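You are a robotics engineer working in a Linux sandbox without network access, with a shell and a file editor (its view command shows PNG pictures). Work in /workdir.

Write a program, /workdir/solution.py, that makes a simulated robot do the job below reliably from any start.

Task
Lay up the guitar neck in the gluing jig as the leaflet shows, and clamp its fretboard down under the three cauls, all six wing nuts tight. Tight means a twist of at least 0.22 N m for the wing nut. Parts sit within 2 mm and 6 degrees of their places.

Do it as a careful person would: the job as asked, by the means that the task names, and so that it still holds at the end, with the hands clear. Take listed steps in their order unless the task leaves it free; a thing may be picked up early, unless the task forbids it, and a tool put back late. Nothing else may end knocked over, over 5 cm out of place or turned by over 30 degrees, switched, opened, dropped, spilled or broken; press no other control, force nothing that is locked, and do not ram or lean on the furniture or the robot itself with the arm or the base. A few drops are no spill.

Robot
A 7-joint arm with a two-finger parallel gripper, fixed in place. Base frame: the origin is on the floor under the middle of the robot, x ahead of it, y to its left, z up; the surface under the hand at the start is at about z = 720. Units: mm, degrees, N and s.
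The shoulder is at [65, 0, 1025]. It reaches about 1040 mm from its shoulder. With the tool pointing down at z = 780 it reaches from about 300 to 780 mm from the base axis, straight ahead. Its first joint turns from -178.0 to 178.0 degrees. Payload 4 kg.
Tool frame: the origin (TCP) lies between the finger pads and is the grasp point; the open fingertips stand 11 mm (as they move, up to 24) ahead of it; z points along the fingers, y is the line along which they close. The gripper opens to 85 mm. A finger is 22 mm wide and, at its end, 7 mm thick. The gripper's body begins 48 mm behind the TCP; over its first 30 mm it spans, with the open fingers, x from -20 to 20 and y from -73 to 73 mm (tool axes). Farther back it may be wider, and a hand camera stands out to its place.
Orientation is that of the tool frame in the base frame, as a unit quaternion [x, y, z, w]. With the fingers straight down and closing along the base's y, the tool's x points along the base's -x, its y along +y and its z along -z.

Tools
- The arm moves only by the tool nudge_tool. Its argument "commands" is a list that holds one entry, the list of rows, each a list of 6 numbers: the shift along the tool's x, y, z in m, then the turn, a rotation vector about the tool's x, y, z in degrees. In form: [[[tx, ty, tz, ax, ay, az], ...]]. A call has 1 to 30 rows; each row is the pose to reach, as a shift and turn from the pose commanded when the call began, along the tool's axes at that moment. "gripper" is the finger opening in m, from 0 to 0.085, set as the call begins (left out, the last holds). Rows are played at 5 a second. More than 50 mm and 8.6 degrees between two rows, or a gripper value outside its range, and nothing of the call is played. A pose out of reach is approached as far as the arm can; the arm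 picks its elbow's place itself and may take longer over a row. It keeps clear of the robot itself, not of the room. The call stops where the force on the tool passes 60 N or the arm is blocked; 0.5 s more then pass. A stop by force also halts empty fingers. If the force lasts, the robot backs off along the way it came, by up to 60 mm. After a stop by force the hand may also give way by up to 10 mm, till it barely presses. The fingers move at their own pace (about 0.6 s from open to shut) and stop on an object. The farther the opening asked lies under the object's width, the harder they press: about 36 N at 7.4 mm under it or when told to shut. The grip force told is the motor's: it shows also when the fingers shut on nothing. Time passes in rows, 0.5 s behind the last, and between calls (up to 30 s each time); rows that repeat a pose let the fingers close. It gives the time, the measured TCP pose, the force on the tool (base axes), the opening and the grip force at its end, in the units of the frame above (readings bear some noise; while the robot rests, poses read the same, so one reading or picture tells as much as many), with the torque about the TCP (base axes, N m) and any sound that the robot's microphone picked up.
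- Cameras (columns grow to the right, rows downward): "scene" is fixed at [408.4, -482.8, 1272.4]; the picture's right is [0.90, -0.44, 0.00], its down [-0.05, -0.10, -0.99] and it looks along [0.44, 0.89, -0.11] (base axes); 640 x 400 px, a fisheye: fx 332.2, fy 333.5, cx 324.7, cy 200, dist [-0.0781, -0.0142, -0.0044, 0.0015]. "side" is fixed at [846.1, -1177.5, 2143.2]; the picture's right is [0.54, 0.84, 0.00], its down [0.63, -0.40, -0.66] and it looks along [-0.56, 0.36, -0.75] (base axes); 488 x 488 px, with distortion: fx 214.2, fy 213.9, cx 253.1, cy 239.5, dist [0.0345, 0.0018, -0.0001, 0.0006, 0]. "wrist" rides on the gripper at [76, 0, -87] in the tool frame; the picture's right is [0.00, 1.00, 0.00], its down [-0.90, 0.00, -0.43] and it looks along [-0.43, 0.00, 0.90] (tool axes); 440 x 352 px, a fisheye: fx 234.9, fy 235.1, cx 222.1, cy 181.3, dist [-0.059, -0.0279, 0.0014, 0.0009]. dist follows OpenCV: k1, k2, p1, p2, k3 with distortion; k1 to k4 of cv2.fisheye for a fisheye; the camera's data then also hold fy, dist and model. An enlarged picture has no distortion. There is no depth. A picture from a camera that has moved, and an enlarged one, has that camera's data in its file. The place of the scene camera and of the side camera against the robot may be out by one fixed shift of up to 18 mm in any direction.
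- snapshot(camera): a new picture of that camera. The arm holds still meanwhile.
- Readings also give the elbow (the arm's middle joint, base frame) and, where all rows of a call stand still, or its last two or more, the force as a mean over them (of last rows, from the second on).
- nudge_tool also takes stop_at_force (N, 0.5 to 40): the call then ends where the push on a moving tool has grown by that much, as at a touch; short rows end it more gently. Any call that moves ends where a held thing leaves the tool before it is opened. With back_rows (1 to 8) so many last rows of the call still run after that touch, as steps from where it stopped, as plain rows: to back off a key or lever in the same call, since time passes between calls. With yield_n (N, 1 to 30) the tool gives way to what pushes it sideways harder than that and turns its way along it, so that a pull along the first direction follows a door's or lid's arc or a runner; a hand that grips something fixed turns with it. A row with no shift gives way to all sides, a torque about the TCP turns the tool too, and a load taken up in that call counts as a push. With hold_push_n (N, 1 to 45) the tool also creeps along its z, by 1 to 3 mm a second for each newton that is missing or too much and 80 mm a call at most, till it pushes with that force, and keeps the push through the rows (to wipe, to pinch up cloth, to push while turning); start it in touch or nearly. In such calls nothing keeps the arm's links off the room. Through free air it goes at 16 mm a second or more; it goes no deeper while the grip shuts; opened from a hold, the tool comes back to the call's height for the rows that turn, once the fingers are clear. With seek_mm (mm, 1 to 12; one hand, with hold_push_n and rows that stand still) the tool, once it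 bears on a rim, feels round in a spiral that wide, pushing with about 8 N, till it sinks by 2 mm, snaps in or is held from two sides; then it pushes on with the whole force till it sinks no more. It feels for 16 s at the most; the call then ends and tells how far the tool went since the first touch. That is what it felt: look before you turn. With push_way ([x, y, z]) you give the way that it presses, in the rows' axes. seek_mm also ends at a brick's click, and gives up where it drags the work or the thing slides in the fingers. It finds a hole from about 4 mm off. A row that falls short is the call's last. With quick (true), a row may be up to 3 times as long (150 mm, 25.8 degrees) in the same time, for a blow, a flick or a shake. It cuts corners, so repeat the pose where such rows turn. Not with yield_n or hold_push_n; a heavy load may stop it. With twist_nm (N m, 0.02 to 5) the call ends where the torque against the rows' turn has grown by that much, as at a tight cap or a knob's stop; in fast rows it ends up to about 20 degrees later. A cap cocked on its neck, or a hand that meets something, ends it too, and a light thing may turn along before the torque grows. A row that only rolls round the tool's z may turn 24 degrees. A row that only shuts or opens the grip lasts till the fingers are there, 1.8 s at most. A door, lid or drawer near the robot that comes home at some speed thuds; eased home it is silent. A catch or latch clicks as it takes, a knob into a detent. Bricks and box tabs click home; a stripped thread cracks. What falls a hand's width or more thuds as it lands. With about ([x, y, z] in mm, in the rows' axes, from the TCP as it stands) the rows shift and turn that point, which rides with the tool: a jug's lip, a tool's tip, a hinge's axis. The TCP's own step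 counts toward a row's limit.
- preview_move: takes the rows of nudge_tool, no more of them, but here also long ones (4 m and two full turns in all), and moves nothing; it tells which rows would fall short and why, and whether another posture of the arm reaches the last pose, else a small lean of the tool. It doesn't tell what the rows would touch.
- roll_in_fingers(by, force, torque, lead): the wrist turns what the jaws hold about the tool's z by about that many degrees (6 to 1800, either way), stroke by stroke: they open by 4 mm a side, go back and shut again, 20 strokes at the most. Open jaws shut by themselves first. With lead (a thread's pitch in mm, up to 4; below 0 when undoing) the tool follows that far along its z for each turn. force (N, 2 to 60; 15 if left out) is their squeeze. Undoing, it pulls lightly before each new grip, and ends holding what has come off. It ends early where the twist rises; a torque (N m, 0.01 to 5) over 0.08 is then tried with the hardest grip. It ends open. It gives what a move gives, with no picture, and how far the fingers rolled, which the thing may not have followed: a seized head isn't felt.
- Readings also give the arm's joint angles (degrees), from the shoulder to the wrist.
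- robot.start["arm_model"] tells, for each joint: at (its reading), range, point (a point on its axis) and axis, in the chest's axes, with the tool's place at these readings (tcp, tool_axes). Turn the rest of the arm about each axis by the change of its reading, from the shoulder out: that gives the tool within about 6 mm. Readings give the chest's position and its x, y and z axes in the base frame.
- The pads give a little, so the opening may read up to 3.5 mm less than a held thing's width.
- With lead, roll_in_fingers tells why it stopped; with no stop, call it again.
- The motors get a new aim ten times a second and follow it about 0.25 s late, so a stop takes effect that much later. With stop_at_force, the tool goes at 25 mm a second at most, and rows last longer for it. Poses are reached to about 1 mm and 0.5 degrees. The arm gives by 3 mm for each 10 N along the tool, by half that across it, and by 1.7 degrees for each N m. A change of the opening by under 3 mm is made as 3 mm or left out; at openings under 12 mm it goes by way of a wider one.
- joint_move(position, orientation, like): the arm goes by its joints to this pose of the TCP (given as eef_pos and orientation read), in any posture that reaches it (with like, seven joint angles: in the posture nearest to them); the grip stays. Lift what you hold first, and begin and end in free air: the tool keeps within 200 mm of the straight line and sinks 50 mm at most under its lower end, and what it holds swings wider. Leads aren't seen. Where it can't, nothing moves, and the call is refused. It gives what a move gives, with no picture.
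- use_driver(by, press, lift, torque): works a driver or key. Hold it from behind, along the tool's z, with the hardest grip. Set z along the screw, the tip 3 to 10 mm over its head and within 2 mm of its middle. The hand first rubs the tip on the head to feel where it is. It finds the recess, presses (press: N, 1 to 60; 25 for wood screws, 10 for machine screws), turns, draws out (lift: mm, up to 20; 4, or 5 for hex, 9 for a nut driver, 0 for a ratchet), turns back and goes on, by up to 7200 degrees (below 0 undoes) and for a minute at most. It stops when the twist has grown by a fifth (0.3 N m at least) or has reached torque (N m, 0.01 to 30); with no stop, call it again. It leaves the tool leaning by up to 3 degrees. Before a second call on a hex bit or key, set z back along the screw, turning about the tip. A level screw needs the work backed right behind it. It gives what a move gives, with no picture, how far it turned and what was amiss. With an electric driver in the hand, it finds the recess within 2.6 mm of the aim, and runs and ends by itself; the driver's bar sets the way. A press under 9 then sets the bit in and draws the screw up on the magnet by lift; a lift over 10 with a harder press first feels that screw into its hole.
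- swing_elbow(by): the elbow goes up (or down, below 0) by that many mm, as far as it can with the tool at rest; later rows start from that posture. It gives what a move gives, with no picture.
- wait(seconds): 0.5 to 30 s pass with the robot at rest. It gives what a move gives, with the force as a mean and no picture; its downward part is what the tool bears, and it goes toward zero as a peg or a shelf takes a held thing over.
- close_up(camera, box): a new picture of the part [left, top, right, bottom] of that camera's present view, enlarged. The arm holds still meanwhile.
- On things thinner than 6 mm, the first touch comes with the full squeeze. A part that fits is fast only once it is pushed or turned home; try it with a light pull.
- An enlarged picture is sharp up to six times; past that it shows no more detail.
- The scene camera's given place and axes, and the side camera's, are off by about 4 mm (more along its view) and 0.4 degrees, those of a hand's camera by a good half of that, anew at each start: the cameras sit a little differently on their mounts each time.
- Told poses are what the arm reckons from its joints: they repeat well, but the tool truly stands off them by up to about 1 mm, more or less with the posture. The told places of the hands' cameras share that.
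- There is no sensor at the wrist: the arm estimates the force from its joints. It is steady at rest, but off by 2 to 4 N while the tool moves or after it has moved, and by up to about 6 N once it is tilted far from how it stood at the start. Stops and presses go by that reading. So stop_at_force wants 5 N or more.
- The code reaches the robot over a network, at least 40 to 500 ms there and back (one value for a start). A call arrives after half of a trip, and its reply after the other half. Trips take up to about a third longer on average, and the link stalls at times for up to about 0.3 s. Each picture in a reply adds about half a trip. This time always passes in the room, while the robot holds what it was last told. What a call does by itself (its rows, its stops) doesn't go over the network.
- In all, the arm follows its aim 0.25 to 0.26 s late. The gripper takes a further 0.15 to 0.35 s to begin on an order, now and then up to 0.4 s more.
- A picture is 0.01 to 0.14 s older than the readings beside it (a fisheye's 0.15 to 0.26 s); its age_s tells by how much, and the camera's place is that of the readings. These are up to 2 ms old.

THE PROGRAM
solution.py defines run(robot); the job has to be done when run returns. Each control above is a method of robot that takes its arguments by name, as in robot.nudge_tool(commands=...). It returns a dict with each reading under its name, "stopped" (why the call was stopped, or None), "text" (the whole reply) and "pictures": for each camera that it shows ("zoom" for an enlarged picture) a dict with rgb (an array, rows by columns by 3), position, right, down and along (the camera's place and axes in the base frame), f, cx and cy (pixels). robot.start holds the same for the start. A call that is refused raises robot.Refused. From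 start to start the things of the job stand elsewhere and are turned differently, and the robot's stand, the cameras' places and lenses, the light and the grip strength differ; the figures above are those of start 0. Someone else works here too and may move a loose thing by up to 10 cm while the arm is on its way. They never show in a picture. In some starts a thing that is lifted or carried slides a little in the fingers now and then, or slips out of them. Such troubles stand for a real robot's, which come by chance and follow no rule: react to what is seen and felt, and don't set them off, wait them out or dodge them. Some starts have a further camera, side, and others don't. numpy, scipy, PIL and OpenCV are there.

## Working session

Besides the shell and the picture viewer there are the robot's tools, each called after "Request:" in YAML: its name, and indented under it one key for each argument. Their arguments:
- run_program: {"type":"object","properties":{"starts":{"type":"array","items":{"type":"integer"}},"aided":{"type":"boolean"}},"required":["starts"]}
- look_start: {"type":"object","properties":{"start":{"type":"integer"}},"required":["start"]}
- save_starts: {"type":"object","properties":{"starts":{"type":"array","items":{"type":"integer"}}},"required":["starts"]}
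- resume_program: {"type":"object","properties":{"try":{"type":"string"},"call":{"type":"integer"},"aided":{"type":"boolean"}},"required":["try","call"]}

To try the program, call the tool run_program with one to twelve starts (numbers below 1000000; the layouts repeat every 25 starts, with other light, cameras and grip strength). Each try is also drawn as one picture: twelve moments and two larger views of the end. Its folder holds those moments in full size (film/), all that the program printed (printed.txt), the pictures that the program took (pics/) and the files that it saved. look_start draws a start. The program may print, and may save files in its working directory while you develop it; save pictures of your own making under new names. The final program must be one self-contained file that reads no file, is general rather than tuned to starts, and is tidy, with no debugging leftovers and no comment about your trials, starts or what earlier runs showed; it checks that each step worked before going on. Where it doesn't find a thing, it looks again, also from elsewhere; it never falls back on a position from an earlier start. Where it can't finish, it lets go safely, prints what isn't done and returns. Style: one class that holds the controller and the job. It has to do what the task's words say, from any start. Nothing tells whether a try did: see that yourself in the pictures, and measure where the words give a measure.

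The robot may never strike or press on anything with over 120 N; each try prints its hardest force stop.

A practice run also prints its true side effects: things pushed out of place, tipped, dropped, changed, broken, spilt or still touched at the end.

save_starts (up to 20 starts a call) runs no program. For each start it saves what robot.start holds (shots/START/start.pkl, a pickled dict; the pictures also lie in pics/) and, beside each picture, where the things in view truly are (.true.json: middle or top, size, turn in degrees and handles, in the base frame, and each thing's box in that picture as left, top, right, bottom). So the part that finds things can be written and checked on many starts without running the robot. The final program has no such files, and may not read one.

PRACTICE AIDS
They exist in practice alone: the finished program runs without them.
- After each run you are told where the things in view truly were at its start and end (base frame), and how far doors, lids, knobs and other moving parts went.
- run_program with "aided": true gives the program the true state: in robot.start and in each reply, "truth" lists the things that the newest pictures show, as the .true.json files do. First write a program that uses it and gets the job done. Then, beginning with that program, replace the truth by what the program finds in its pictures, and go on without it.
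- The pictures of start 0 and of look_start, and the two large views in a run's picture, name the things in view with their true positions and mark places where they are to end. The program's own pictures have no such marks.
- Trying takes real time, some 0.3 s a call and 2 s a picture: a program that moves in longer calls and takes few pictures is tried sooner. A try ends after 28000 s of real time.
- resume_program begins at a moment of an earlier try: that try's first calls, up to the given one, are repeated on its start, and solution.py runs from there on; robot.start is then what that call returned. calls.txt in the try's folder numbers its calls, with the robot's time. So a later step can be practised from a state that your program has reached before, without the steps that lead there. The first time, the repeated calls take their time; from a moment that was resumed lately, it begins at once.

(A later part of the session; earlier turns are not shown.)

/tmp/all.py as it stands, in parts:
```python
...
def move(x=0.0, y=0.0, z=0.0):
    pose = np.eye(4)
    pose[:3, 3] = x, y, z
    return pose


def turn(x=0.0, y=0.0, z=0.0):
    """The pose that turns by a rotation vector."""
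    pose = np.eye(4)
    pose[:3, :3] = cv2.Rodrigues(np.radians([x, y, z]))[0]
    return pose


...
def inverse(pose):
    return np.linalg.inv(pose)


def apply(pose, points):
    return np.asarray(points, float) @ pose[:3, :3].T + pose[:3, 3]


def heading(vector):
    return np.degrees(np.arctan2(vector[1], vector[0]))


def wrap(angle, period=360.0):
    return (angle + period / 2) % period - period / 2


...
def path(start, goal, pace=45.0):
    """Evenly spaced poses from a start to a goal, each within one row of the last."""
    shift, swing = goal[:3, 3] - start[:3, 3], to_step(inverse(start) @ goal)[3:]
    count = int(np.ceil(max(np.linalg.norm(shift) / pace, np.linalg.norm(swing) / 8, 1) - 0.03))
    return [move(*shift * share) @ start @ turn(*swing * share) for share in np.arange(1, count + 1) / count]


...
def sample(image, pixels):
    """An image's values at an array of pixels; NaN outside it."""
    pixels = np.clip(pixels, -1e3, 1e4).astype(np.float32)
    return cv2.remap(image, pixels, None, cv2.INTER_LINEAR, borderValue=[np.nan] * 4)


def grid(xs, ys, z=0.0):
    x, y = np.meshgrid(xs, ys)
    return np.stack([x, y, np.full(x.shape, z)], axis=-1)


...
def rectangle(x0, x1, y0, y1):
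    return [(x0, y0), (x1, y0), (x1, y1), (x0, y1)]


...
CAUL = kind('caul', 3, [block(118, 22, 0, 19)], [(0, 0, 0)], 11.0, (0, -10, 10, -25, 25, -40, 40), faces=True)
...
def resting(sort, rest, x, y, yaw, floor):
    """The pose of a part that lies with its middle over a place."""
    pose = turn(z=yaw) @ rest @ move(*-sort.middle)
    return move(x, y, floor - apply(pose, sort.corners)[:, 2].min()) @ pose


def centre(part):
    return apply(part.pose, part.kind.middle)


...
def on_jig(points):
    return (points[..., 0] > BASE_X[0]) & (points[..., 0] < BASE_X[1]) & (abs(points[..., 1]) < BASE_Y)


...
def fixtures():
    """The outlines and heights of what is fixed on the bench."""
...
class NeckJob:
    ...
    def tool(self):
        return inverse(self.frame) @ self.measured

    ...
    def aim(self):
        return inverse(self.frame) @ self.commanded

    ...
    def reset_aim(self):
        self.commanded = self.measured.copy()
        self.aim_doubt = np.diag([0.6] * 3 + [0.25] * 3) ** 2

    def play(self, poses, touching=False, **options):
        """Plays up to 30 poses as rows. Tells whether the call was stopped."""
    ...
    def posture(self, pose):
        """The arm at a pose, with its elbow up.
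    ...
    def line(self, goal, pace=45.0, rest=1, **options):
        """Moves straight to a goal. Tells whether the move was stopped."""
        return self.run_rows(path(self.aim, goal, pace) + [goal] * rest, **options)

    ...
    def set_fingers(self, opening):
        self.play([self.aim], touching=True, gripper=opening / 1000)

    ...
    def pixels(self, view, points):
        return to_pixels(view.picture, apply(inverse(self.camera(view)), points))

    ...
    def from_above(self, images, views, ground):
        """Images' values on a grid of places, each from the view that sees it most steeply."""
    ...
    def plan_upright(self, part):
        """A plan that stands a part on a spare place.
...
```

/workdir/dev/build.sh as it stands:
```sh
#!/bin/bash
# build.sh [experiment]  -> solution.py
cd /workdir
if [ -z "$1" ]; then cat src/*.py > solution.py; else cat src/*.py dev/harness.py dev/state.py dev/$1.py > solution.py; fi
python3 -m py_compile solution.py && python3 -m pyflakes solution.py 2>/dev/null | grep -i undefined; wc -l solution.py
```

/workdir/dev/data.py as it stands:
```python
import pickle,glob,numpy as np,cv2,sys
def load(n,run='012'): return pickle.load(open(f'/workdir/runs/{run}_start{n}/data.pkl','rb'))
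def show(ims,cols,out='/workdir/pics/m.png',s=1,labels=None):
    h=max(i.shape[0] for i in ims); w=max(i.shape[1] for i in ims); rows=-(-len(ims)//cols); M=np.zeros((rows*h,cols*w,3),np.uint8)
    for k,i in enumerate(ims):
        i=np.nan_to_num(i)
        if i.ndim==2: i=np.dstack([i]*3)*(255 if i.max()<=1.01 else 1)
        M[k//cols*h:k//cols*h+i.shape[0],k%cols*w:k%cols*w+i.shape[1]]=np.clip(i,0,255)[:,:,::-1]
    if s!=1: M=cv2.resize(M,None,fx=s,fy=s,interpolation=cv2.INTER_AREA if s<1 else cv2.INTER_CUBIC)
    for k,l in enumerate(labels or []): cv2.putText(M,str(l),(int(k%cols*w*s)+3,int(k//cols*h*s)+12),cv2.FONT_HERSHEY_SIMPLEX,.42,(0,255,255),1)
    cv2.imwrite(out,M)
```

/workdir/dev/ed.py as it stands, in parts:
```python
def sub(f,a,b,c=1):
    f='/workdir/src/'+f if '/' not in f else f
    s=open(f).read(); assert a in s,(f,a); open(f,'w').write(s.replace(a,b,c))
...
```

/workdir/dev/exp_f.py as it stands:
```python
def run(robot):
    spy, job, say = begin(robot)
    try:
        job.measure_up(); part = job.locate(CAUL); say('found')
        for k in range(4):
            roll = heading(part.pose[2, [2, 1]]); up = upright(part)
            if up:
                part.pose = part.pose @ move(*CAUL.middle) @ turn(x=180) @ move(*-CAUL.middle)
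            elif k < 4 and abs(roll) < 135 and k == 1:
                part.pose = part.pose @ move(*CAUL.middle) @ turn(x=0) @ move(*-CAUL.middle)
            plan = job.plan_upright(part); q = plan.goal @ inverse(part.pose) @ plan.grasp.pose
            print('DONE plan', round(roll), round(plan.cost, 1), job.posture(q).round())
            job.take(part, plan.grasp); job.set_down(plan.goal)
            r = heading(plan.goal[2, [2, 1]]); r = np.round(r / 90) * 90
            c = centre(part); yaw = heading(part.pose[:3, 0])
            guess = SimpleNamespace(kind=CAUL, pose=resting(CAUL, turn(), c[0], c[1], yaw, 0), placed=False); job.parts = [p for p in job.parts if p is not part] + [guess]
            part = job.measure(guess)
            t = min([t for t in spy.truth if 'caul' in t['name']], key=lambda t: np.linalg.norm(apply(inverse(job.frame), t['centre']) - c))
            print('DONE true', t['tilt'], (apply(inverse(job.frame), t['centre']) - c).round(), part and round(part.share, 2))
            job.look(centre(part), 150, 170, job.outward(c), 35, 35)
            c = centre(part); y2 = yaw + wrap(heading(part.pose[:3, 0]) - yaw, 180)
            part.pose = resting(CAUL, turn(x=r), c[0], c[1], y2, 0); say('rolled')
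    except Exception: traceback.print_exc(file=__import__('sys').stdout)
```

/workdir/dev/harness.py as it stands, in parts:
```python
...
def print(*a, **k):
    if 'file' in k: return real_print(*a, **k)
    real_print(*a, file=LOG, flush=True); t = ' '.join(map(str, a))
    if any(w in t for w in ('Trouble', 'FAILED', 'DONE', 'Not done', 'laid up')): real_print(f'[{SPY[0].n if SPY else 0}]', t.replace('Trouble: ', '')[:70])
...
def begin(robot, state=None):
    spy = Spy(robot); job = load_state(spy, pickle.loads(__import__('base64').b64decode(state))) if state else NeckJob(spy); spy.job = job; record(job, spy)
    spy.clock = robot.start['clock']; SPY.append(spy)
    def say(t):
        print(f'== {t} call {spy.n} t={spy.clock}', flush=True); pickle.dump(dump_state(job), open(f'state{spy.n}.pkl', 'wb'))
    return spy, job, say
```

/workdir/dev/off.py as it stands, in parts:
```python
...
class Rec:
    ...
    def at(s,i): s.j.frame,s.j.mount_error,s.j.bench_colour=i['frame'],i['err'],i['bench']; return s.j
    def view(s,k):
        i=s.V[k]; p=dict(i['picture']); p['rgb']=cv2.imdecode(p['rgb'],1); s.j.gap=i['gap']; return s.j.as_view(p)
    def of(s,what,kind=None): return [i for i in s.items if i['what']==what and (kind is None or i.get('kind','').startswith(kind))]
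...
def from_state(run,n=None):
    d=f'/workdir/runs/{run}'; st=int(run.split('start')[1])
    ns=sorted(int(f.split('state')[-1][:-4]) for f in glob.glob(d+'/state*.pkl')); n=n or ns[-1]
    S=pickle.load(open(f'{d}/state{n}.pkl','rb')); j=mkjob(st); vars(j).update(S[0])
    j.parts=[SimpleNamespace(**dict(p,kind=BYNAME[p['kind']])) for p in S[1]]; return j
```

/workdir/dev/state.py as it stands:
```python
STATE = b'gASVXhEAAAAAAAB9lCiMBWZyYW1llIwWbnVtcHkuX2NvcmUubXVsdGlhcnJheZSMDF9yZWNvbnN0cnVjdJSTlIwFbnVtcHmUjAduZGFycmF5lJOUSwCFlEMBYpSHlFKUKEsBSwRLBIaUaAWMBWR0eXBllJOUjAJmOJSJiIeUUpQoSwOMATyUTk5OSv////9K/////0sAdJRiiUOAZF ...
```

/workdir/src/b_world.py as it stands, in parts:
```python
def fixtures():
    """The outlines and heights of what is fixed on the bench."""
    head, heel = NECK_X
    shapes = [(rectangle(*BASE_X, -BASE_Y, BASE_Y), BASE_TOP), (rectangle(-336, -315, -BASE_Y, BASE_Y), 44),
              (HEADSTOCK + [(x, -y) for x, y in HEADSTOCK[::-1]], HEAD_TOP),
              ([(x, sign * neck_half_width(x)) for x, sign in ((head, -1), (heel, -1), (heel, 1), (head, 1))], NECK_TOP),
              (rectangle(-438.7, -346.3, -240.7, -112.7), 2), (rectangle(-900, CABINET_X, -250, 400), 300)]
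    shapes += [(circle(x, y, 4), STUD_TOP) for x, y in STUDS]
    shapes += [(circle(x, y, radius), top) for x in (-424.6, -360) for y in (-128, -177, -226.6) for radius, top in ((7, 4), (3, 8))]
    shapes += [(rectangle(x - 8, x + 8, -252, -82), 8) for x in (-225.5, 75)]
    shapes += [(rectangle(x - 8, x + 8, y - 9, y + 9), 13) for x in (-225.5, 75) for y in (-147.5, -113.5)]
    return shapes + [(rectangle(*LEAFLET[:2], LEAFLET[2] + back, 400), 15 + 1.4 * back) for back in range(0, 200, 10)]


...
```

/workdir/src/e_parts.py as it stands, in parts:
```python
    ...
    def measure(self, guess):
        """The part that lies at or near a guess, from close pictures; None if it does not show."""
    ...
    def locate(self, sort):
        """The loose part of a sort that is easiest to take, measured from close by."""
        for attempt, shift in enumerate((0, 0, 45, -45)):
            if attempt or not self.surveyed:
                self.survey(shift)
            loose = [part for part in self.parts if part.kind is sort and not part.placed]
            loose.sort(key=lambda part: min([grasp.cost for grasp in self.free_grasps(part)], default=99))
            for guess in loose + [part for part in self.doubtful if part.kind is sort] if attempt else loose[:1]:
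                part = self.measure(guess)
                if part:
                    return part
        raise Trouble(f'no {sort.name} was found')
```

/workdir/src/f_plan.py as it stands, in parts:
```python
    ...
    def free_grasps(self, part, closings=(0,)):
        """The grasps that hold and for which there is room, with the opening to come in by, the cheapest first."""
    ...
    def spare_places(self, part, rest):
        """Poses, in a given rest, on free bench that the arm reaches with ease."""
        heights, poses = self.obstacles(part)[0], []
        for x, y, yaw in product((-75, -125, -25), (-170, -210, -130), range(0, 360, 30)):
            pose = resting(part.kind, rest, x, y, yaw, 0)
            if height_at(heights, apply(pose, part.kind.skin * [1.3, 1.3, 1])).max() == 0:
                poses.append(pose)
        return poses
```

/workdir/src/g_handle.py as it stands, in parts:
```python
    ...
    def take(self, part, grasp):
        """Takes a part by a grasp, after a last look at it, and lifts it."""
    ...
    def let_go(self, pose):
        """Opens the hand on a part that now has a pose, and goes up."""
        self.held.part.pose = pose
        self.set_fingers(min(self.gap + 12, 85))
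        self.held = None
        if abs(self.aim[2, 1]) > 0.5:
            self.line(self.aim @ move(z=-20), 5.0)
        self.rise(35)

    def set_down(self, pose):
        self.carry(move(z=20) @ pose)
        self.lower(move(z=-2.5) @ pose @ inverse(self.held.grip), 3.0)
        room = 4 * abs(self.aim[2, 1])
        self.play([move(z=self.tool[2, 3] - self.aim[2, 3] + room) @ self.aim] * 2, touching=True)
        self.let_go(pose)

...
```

```bash
cd /workdir; cat dev/mkstate.py; head -c 200 dev/state.py; echo; grep '==' runs/027_start25/log.txt; head -20 dev/exp_e.py
```

```text
import sys,glob,base64
d=glob.glob(f'/workdir/runs/{sys.argv[1]}*')[0]
open('/workdir/dev/state.py','w').write('STATE = %r\n'%base64.b64encode(open(f'{d}/state{sys.argv[2]}.pkl','rb').read()))
STATE = b'gASVXhEAAAAAAAB9lCiMBWZyYW1llIwWbnVtcHkuX2NvcmUubXVsdGlhcnJheZSMDF9yZWNvbnN0cnVjdJSTlIwFbnVtcHmUjAduZGFycmF5lJOUSwCFlEMBYpSHlFKUKEsBSwRLBIaUaAWMBWR0eXBllJOUjAJmOJSJiIeUUpQoSwOMATyUTk5OSv////
== measure_up call 27 t=57.4
== lay_bar call 79 t=173.8
== lay_bar call 110 t=243.2
== lay_bar call 168 t=361.7
== lay_board call 193 t=405.2
== stand_bone call 217 t=453.7
== lay_caul call 236 t=491.1
== lay_caul call 254 t=523.5
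== lay_caul call 272 t=556.6
== fit_nut call 337 t=741.5
== fit_nut call 401 t=920.2
== tighten call 444 t=1021.5
== fit_nut call 519 t=1216.1
== fit_nut call 585 t=1397.1
== tighten call 621 t=1480.7
== fit_nut call 712 t=1738.9
== fit_nut call 808 t=2004.5
== tighten call 844 t=2094.4
== tighten call 854 t=2116.7
== tighten call 864 t=2138.3
== tighten call 874 t=2159.5
== withdraw call 877 t=2166.5
def nutstate(job, spy, stud):
    job.shoot(); r=[]
    for t in spy.truth:
        c=apply(inverse(job.frame), t['centre'])
        if t['name']=='wing nut' and np.linalg.norm(c[:2]-stud)<25: r+=[(round(wrap(t['yaw']-heading(job.frame[:3,0]),180)), t['foot_top_z'][0])]
        if t['name'].endswith('caul') and abs(c[0]-stud[0])<25 and abs(c[1])<20: r+=[('caul', t['tilt'], t['foot_top_z'])]
    return r
def run(robot):
    spy, job, say = begin(robot, STATE); job.reset_aim()
    nuts=[p for p in job.parts if p.kind is NUT and p.placed]
    try:
      for twist in (0.2,0.3,0.45,0.7,1.0,1.5,2.2):
        for nut in nuts:
          for k in range(3):
            turned,st=job.stroke(nut,120,twist,pace=4 if 0 else 6)
            if st: break
          print(twist, round(turned), round(wrap(heading(nut.pose[:3,1]),180)), nutstate(job,spy,nut.pose[:2,3]), [l for l in job.last.split('\n') if 'sound' in l or 'crack' in l])
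    except Exception: traceback.print_exc(file=__import__('sys').stdout)
```

```bash
cd /workdir; python3 dev/mkstate.py 027_start25 217; sed -i 's/spy, job, say = begin(robot)$/spy, job, say = begin(robot, STATE); job.reset_aim()/; s/job.measure_up(); part/part/' dev/exp_f.py; cat dev/exp_f.py | head -5; dev/build.sh exp_f
cat > dev/t30.py <<'E'
from off import *
j=from_state('027_start25',217)
for part in [p for p in j.parts if p.kind is CAUL]:
    home=part.pose
    for r in (180,90,-90):
        c=centre(part); yaw=heading(home[:3,0])
        part.pose=resting(CAUL,turn(x=r),c[0],c[1],yaw,0)
        p=j.plan_upright(part)
        print(c.round(),r,p and round(p.cost,1))
    part.pose=home
E
cd dev; python3 t30.py
```

```text
def run(robot):
    spy, job, say = begin(robot, STATE); job.reset_aim()
    try:
        part = job.locate(CAUL); say('found')
        for k in range(4):
1720 solution.py
[334. -74.  10.] 180 1.5
[334. -74.  10.] 90 2.0
[334. -74.  11.] -90 2.0
[ 223. -151.   10.] 180 1.6
[ 223. -151.   10.] 90 2.1
[ 223. -151.   11.] -90 2.0
[ 337. -239.    9.] 180 1.7
[ 337. -239.    9.] 90 2.2
[ 337. -239.   11.] -90 2.1
```

Request:
resume_program:
  try: "027_start25"
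  call: 217
  aided: true

```text
start 25: the program ran to its end; ended at 503 s after 25 calls; force stops 0; side effects: none; picture: runs/032_start25/film.png
truly, at the start (base frame, mm): truss rod middle [316.0, 358.0, 733.0], turned -45.0 degrees; carbon strip middle [340.0, 382.0, 733.0], turned -45.0 degrees; carbon strip middle [364.0, 407.0, 733.0], turned -45.0 degrees; slotted fretboard middle [277.0, 319.0, 731.0], turned -45.0 degrees; bone nut middle [574.0, 91.0, 726.0], turned -114.0 degrees; cork-faced caul middle [554.0, 14.0, 729.0], turned 42.0 degrees; cork-faced caul middle [536.0, 155.0, 729.0], turned -26.0 degrees; cork-faced caul middle [668.0, 133.0, 729.0], turned 85.0 degrees; wing nut middle [216.0, 589.0, 727.0], turned -43.0 degrees; wing nut middle [186.0, 574.0, 727.0], turned -74.0 degrees; wing nut middle [9.0, 744.0, 727.0], turned -24.0 degrees; wing nut middle [48.0, 678.0, 727.0], turned -17.0 degrees; wing nut middle [-15.0, 605.0, 727.0], turned -32.0 degrees; wing nut middle [137.0, 751.0, 727.0], turned 84.0 degrees
truly, at the end (base frame, mm): truss rod middle [483.0, 424.0, 755.0], turned -45.0 degrees; carbon strip middle [482.0, 405.0, 755.0], turned -45.0 degrees; carbon strip middle [502.0, 425.0, 755.0], turned -45.0 degrees; slotted fretboard middle [491.0, 416.0, 763.0], turned -45.0 degrees; bone nut middle [325.0, 579.0, 763.0], turned -45.0 degrees; cork-faced caul middle [554.0, 14.0, 729.0], turned 42.0 degrees; cork-faced caul middle [536.0, 155.0, 729.0], turned -26.0 degrees; cork-faced caul middle [293.0, 316.0, 731.0], turned 134.0 degrees; wing nut middle [216.0, 589.0, 727.0], turned -43.0 degrees; wing nut middle [186.0, 574.0, 727.0], turned -74.0 degrees; wing nut middle [9.0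, 744.0, 727.0], turned -24.0 degrees; wing nut middle [48.0, 678.0, 727.0], turned -17.0 degrees; wing nut middle [-15.0, 605.0, 727.0], turned -32.0 degrees; wing nut middle [137.0, 751.0, 727.0], turned 84.0 degrees
truly, parts that move: tool box lid turns from 0 (shut) to 105 (open) degrees: -0 at the start, -0 to -0 on the way, -0 at the end
[5] DONE plan 0 1.5 [547.  68.  89.  63. -39.  80. -70.]
[20] DONE true 3 [13. -0. -3.] 1.0
Traceback (most recent call last):
  File "solution.py", line 1717, in run
    job.look(centre(part), 150, 170, job.outward(c), 35, 35)
    ~~~~~~~~^^^^^^^^^^^^^^^^^^^^^^^^^^^^^^^^^^^^^^^^^^^^^^^^
  File "solution.py", line 706, in look
    self.travel(poses[costs.argmin()], gripper=0.085)
    ~~~~~~~~~~~^^^^^^^^^^^^^^^^^^^^^^^^^^^^^^^^^^^^^^
  File "solution.py", line 641, in travel
    raise Trouble('the arm did not reach its goal')
<run_path>.Trouble: the arm did not reach its goal
```

```bash
cd /workdir; cat runs/032_start25/log.txt; tail -12 runs/032_start25/moves.txt | cut -c1-330; cat dev/t29.py; cd dev; python3 t29.py 032_start25 0 8
```

```text
  [5] settle caul at [333.3 -74.2   8.9] tilt 0 share 1.00 score 0.88
== found call 5 t=463.6
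DONE plan 0 1.5 [547.  68.  89.  63. -39.  80. -70.]
  [20] settle caul at [ -77.2 -210.2    9.2] tilt 2 share 0.07 score -0.07
  [20] settle caul at [ -61.7 -210.5   10. ] tilt 3 share 1.00 score 0.86
DONE true 3 [13. -0. -3.] 1.0
14 483.4 nudge_tool {'commands': 1, 'gripper': 0.0341} p [-99.1, -209.5, 33.3] F [2.0, 0.4, 2.1] T [-0.1, -0.12, -0.14] gap 34.1 0.0 [106, 71, 31, 86, 16, 70, -49] None ['mean force: [1.5, 0.56, 1.42]']
15 485.0 nudge_tool {'commands': 5} p [-117.8, -209.5, 43.3] F [1.4, 1.0, 0.4] T [0.07, -0.03, -0.13] gap 34.1 0.1 [106, 70, 30, 84, 15, 73, -49] None []
16 486.4 nudge_tool {'commands': 4} p [-117.1, -209.8, 78.0] F [1.3, 2.1, -0.3] T [-0.12, -0.06, -0.33] gap 34.1 0.2 [107, 66, 31, 85, 16, 75, -47] None []
17 490.0 nudge_tool {'commands': 15, 'gripper': 0.085} p [-68.3, -245.4, 144.0] F [-1.1, 0.9, 0.0] T [-0.18, -0.17, 0.16] gap 85.2 0.3 [65, 22, 12, 118, -7, 40, 8] None ['mean force: [-1.03, 0.67, -0.01]']
18 close_up {'camera': 'wrist', 'box': [134, 30, 306, 202]}
19 493.2 nudge_tool {'commands': 12, 'gripper': 0.085} p [44.2, -250.4, 101.5] F [-1.6, 0.2, 0.4] T [-0.07, -0.19, 0.16] gap 85.2 0.1 [-11, 37, -38, 123, -6, 29, 101] None []
20 close_up {'camera': 'wrist', 'box': [134, 0, 307, 173]}
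21 495.9 nudge_tool {'commands': 14, 'gripper': 0.085} p [1.1, -275.2, 135.6] F [0.2, -0.2, -0.5] T [0.27, -0.15, 0.11] gap 85.2 0.1 [-26, 32, -59, 145, -31, -2, 94] None ['out of reach, approached as far as the arm can: row 7 (row 7: joint 4 at its end (1 is at the shoulder); short by 12.0 mm and 7.0 degrees)']
22 500.7 swing_elbow {'by': 200} p [1.4, -275.1, 135.7] F [-0.6, -0.1, 0.0] T [0.07, -0.19, 0.11] gap 85.2 0.2 [-20, 28, -50, 145, 76, -6, -13] None ['out of reach, approached as far as the arm can: row 1']
23 501.5 nudge_tool {'commands': 7} p [0.6, -276.1, 134.6] F [-1.6, 0.3, -0.5] T [0.01, -0.22, 0.0] gap 85.2 0.1 [-19, 27, -48, 145, 75, -7, -12] None ['out of reach, approached as far as the arm can: row 1 (row 1: joint 4 at its end (1 is at the shoulder); short by 16.0 mm and 6.0 degrees)']
24 502.3 nudge_tool {'commands': 7} p [0.5, -275.7, 134.7] F [-1.1, 0.4, -0.9] T [0.0, -0.22, 0.09] gap 85.2 0.0 [-21, 28, -51, 145, 76, -4, -14] None ['out of reach, approached as far as the arm can: row 1 (row 1: joint 4 at its end (1 is at the shoulder); short by 16.0 mm and 6.0 degrees)']
25 503.4 nudge_tool {'commands': 7} p [-0.1, -275.6, 133.5] F [-2.0, 0.3, -0.2] T [-0.02, -0.25, -0.08] gap 85.2 0.1 [-19, 27, -48, 145, 72, -6, -11] None ['out of reach, approached as far as the arm can: row 1 (row 1: joint 4 at its end (1 is at the shoulder); short by 16.0 mm and 6.0 degrees)']
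from off import *
R=Rec(sys.argv[1]); a,b=map(int,sys.argv[2:4]); ims=[]
for i in R.of('view'):
    if a<=i['call']<=b:
        v=R.view(i['id']); im=cv2.resize(v.picture['rgb'],(360,360),interpolation=cv2.INTER_AREA); cv2.putText(im,str(i['call']),(5,25),0,0.8,(255,0,0),2); ims.append(im)
ims=ims[:10]
while len(ims)>5 and len(ims)%5: ims.append(ims[0]*0)
cv2.imwrite('/tmp/a.png',np.vstack([np.hstack(ims[k:k+5]) for k in range(0,len(ims),5)])[...,::-1])
```

View /tmp/a.png

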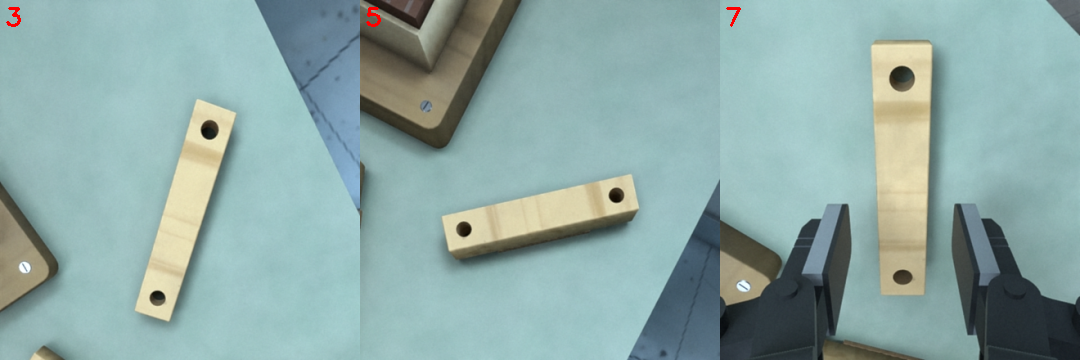

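```bash
cd /workdir/dev; python3 t29.py 032_start25 17 22
```

```text
(no output)
```

View /tmp/a.png

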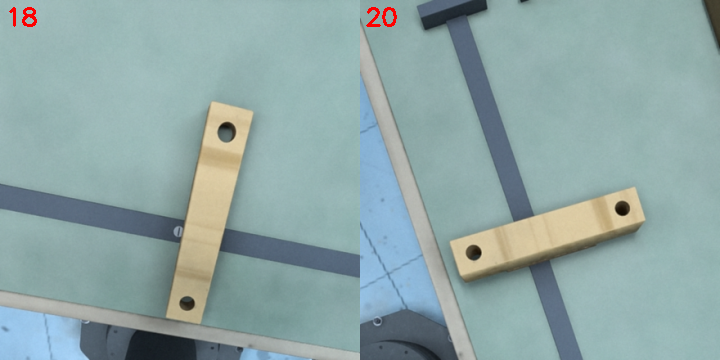

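```bash
cd /workdir/dev; cat > t31.py <<'E'
from off import *
R=Rec('032_start25'); I=[i for i in R.of('view') if 17<=i['call']<=22]
ims=[]
for i in I:
    j=R.at(i); v=R.view(i['id'])
    g=grid(np.arange(-260,40,0.5),np.arange(-80,-320,-0.5),1)
    im=np.nan_to_num(sample(v.picture['rgb'].astype(np.float32),j.pixels(v,g))).astype(np.uint8).copy()
    for y in range(-80,-320,-20):
        cv2.line(im,(0,int((-80-y)*2)),(600,int((-80-y)*2)),(255,0,0),1); cv2.putText(im,str(y),(0,int((-80-y)*2)),0,0.4,(255,255,0),1)
    ims.append(im)
cv2.imwrite('/tmp/a.png',np.hstack(ims)[...,::-1])
E
python3 t31.py; grep -h "set\|poke" ../runs/027_start25/log.txt | head -40
```

```text
  [53] settle truss rod at [ -65.3 -164.     9. ] tilt 1 share 0.90 score 0.80
  [88] settle carbon strip at [-74.6 -96.    9.7] tilt 1 share 0.81 score 0.50
  [119] settle carbon strip at [ -75.9 -130.    22.1] tilt 1 share 0.81 score 0.50
  [150] settle carbon strip at [ -74.8 -129.8   11.2] tilt 0 share 0.81 score 0.53
  [176] settle fretboard at [ -74.9 -220.    10.7] tilt 0 share 0.99 score 0.91
  [198] settle bone nut at [ 296.5 -170.     6.3] tilt 0 share 1.00 score 0.84
  [222] settle caul at [333.4 -74.    8.7] tilt 0 share 1.00 score 0.88
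  [240] settle caul at [ 224.  -151.6    7.8] tilt 0 share 1.00 score 0.89
  [258] settle caul at [ 337.1 -238.4    8.7] tilt 0 share 0.97 score 0.87
  [277] settle wing nut at [-319.8 -103.7    6.4] tilt 91 share 0.93 score 0.94
  [293] settle wing nut at [ -71.1 -168.2    3.3] tilt 117 share 0.29 score 0.37
  [293] settle wing nut at [ -67.4 -165.    10.3] tilt 2 share 0.97 score 0.76
  [341] settle wing nut at [-483.1 -223.7    6.9] tilt 90 share 0.87 score 0.94
  [357] settle wing nut at [ -66.9 -168.6   10.6] tilt 131 share 0.11 score -0.02
  [357] settle wing nut at [ -64.5 -160.9   10.6] tilt 2 share 0.88 score 0.75
  [449] settle wing nut at [-490.5 -127.8    7.1] tilt 90 share 0.99 score 0.95
  [465] settle wing nut at [ -77.5 -208.9    8.4] tilt 68 share 0.21 score 0.30
  [465] settle wing nut at [ -83.3 -208.6   10.4] tilt 8 share 0.97 score 0.81
   poke 0.0 0.0 0.0 7.47
   poke -0.7 1.2124 0.0 7.37
   poke -0.7 -1.2124 0.0 7.17
   poke 0.7 1.2124 0.0 7.27
   poke 0.7 -1.2124 0.0 7.27
  [523] settle wing nut at [-565.3 -108.3    6. ] tilt 91 share 1.00 score 0.96
  [540] settle wing nut at [-131.4 -170.    10. ] tilt 1 share 0.99 score 0.81
  [626] settle wing nut at [-308.7  -72.3    7.4] tilt 89 share 1.00 score 0.94
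  [633] settle wing nut at [-311.2  -74.8    6.6] tilt 120 share 0.94 score 0.94
  [650] settle wing nut at [ -75.2 -170.4    6.6] tilt 120 share 0.98 score 0.96
  [667] settle wing nut at [ -69.7 -165.4   16.9] tilt 6 share 0.58 score 0.58
  [667] settle wing nut at [ -69.5 -166.     8.2] tilt 3 share 0.78 score 0.71
  [716] settle wing nut at [-478.5  -14.     8.1] tilt 90 share 0.78 score 0.91
  [716] settle wing nut at [-478.5  -14.     8.1] tilt 90 share 0.78 score 0.91
  [732] settle wing nut at [ -74.6 -179.3    9.3] tilt 144 share 0.22 score 0.44
  [732] settle wing nut at [ -79.3 -171.5    6.4] tilt 119 share 0.95 score 0.94
  [748] settle wing nut at [ -74.  -169.2    5.1] tilt 119 share 0.76 score 0.91
  [748] settle wing nut at [ -74.  -169.2    5.1] tilt 119 share 0.76 score 0.91
  [764] settle wing nut at [ -73.7 -128.3    2.2] tilt 88 share 0.06 score 0.03
  [764] settle wing nut at [ -88.  -126.9   10.1] tilt 2 share 0.92 score 0.82
```

View /tmp/a.png

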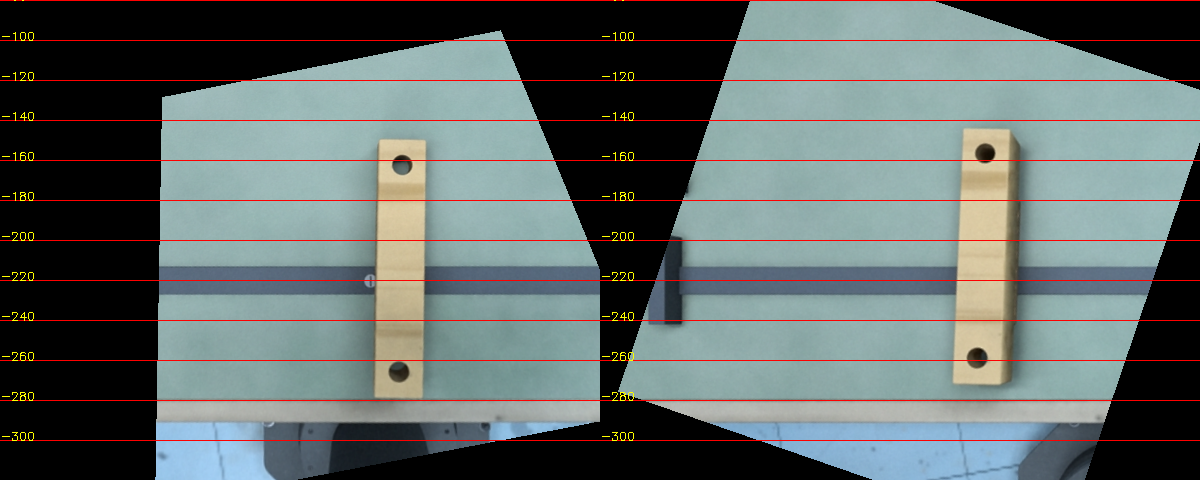

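```bash
cd /workdir/dev; grep -c . ../runs/027_start30/log.txt; cat > t31.py <<'E'
from off import *
R=Rec('027_start30'); S=R.of('spot'); S=[s for s in S if len(s['views'])==8]
s=S[-1]; j=R.at(s); print(s['call']); V=[R.view(k) for k in s['views']]
g=grid(np.arange(-700,450,0.8),np.arange(120,-330,-0.8),1)
im=np.dstack([j.from_above([v.picture['rgb'][...,c].astype(np.float32) for v in V],V,g) for c in range(3)]).astype(np.uint8).copy()
for o,t in fixtures():
    P=np.array(o,float); cv2.polylines(im,[np.c_[(P[:,0]+700)/0.8,(120-P[:,1])/0.8].round().astype(np.int32)],True,(255,0,0),1)
cv2.imwrite('/tmp/a.png',im[...,::-1])
E
python3 t31.py
```

```text
120
979
```

View /tmp/a.png

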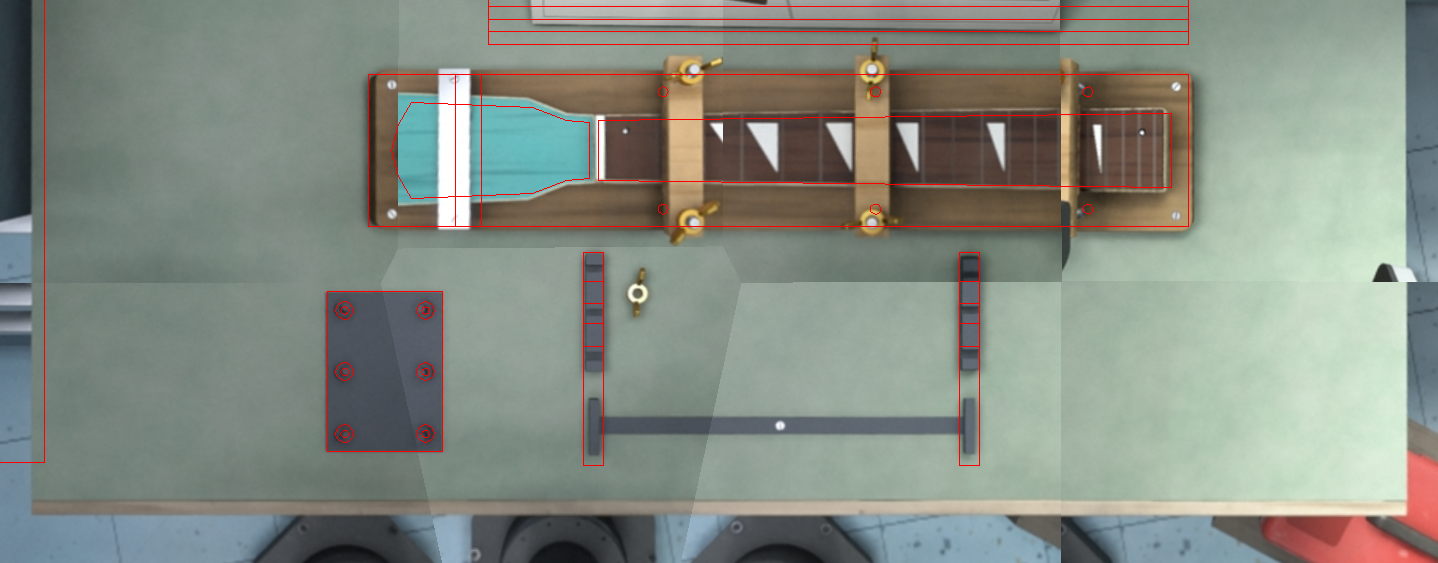

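```bash
cd /workdir; cat dev/ed.py; python3 - <<'E'
import sys; sys.path.insert(0,'dev')
from ed import *
sub('src/b_world.py',"""    shapes += [(rectangle(x - 8, x + 8, -252, -82), 8) for x in (-225.5, 75)]
""","""    shapes += [(rectangle(x - 8, x + 8, -252, -82), 8) for x in (-225.5, 75)] + [(rectangle(-225.5, 75, -227, -213), 3)]
""")
sub('src/f_plan.py',"(-170, -210, -130)","(-170, -130, -190)")
sub('src/g_handle.py',"""        self.set_fingers(min(self.gap + 12, 85))
        self.held = None
        if abs(self.aim[2, 1]) > 0.5:
            self.line(self.aim @ move(z=-20), 5.0)
""","""        sideways = abs(self.aim[2, 1]) > 0.5
        self.set_fingers(min(self.gap + (4 if sideways else 12), 85))
        self.held = None
        if sideways:
            self.line(self.aim @ move(z=-20), 3.0)
""")
sub('src/g_handle.py',"""        room = 4 * abs(self.aim[2, 1])
        self.play([move(z=self.tool[2, 3] - self.aim[2, 3] + room) @ self.aim] * 2, touching=True)
""","""        self.play([move(z=self.tool[2, 3] - self.aim[2, 3]) @ self.aim] * 2, touching=True)
""")
sub('src/e_parts.py',"""            loose.sort(key=lambda part: min([grasp.cost for grasp in self.free_grasps(part)], default=99))
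""","""            loose.sort(key=lambda part: min([grasp.cost for grasp in self.free_grasps(part)], default=99) - 50 * on_jig(centre(part)))
""")
E
cat > dev/exp_f.py <<'E'
def run(robot):
    spy, job, say = begin(robot, STATE); job.reset_aim()
    try:
        part = job.locate(CAUL); say('found')
        for k, (pretend, becomes) in enumerate(((180, 0), (0, 0), (0, 0), (0, 0))):
            c = centre(part); yaw = heading(part.pose[:3, 0])
            part.pose = resting(CAUL, turn(x=(180, 90, 180, 90)[k]), c[0], c[1], yaw, 0) if k == 0 else part.pose
            plan = job.plan_upright(part); q = plan.goal @ inverse(part.pose) @ plan.grasp.pose
            print('DONE plan', round(plan.cost, 1), plan.grasp.roll, job.posture(q).round())
            job.take(part, plan.grasp); job.set_down(plan.goal)
            r = heading(plan.goal[2, [2, 1]]); r = np.round(r / 90) * 90
            c = centre(part); yaw = heading(part.pose[:3, 0])
            guess = SimpleNamespace(kind=CAUL, pose=resting(CAUL, turn(), c[0], c[1], yaw, 0), placed=False); job.parts = [p for p in job.parts if p is not part] + [guess]
            part = job.measure(guess)
            t = min([t for t in spy.truth if 'caul' in t['name']], key=lambda t: np.linalg.norm(apply(inverse(job.frame), t['centre']) - c))
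            print('DONE true', t['tilt'], (apply(inverse(job.frame), t['centre']) - c).round(), part and round(part.share, 2))
            c = centre(part); y2 = yaw + wrap(heading(part.pose[:3, 0]) - yaw, 180)
            if r == 0: r = 180; y2 += 0
            part.pose = resting(CAUL, turn(x=r), c[0], c[1], y2, 0); say('rolled')
    except Exception: traceback.print_exc(file=__import__('sys').stdout)
E
dev/build.sh exp_f
```

```text
def sub(f,a,b,c=1):
    f='/workdir/src/'+f if '/' not in f else f
    s=open(f).read(); assert a in s,(f,a); open(f,'w').write(s.replace(a,b,c))
def between(f,a,b,new):
    f='/workdir/src/'+f if '/' not in f else f
    s=open(f).read(); i=s.index(a); k=s.index(b,i) if b else len(s); open(f,'w').write(s[:i]+new+s[k:])
1717 solution.py
```

Request:
resume_program:
  try: "027_start25"
  call: 217
  aided: true

```text
start 25: the program ran to its end; ended at 596 s after 70 calls; force stops 0; side effects: none; picture: runs/033_start25/film.png
truly, at the start (base frame, mm): truss rod middle [316.0, 358.0, 733.0], turned -45.0 degrees; carbon strip middle [340.0, 382.0, 733.0], turned -45.0 degrees; carbon strip middle [364.0, 407.0, 733.0], turned -45.0 degrees; slotted fretboard middle [277.0, 319.0, 731.0], turned -45.0 degrees; bone nut middle [574.0, 91.0, 726.0], turned -114.0 degrees; cork-faced caul middle [554.0, 14.0, 729.0], turned 42.0 degrees; cork-faced caul middle [536.0, 155.0, 729.0], turned -26.0 degrees; cork-faced caul middle [668.0, 133.0, 729.0], turned 85.0 degrees; wing nut middle [216.0, 589.0, 727.0], turned -43.0 degrees; wing nut middle [186.0, 574.0, 727.0], turned -74.0 degrees; wing nut middle [9.0, 744.0, 727.0], turned -24.0 degrees; wing nut middle [48.0, 678.0, 727.0], turned -17.0 degrees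; wing nut middle [-15.0, 605.0, 727.0], turned -32.0 degrees; wing nut middle [137.0, 751.0, 727.0], turned 84.0 degrees
truly, at the end (base frame, mm): slotted fretboard middle [491.0, 416.0, 763.0], turned -45.0 degrees; bone nut middle [325.0, 579.0, 763.0], turned -45.0 degrees; cork-faced caul middle [554.0, 14.0, 729.0], turned 42.0 degrees; cork-faced caul middle [536.0, 155.0, 729.0], turned -26.0 degrees; cork-faced caul middle [298.0, 416.0, 729.0], turned -166.0 degrees; wing nut middle [216.0, 589.0, 727.0], turned -43.0 degrees; wing nut middle [186.0, 574.0, 727.0], turned -74.0 degrees; wing nut middle [-15.0, 605.0, 727.0], turned -32.0 degrees; leaflet middle [576.0, 630.0, 853.0], turned -41.0 degrees
truly, parts that move: tool box lid turns from 0 (shut) to 105 (open) degrees: -0 at the start, -0 to -0 on the way, -0 at the end
[5] DONE plan 2.2 0 [ 367.   63.   97.   95. -101.   61.  -96.]
[22] DONE true 90 [-3. -6. -3.] 0.72
[22] DONE plan 2.6 0 [405.  58.  95.  84. -85.  55. -76.]
[38] DONE true 180 [-3. -6. -5.] 0.84
[38] DONE plan 2.1 0 [410.  63.  98.  87. -86.  60. -82.]
[54] DONE true 90 [-3. -7. -3.] 0.7
[54] DONE plan 2.6 0 [405.  58.  95.  84. -85.  55. -76.]
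[70] DONE true 0 [-4. -6. -5.] 0.99
```

```bash
cd /workdir/dev; grep settle ../runs/033_start25/log.txt; cat > t32.py <<'E'
from off import *
R=Rec('033_start25'); ims=[]
for s in R.of('settle'):
    if ims and s['views']==last: continue
    last=s['views']; j=R.at(s)
    ims.append(np.vstack([cv2.resize(R.view(k).picture['rgb'],(300,300),interpolation=cv2.INTER_AREA) for k in s['views']]))
cv2.imwrite('/tmp/a.png',np.hstack(ims)[...,::-1])
E
python3 t32.py
```

```text
  [5] settle caul at [333.4 -74.2   9.3] tilt 0 share 1.00 score 0.89
  [22] settle caul at [-126.2 -136.9   13.5] tilt 2 share 0.72 score 0.72
  [22] settle caul at [-126.2 -136.9   13.5] tilt 2 share 0.72 score 0.72
  [38] settle caul at [-128.  -135.8    5.8] tilt 0 share 0.84 score 0.75
  [38] settle caul at [-128.  -135.8    5.7] tilt 0 share 0.84 score 0.75
  [54] settle caul at [-125.4 -133.4   12.2] tilt 0 share 0.54 score 0.53
  [54] settle caul at [-126.7 -137.8   14. ] tilt 2 share 0.70 score 0.72
  [70] settle caul at [-128.4 -135.9    8.8] tilt 0 share 0.99 score 0.89
```

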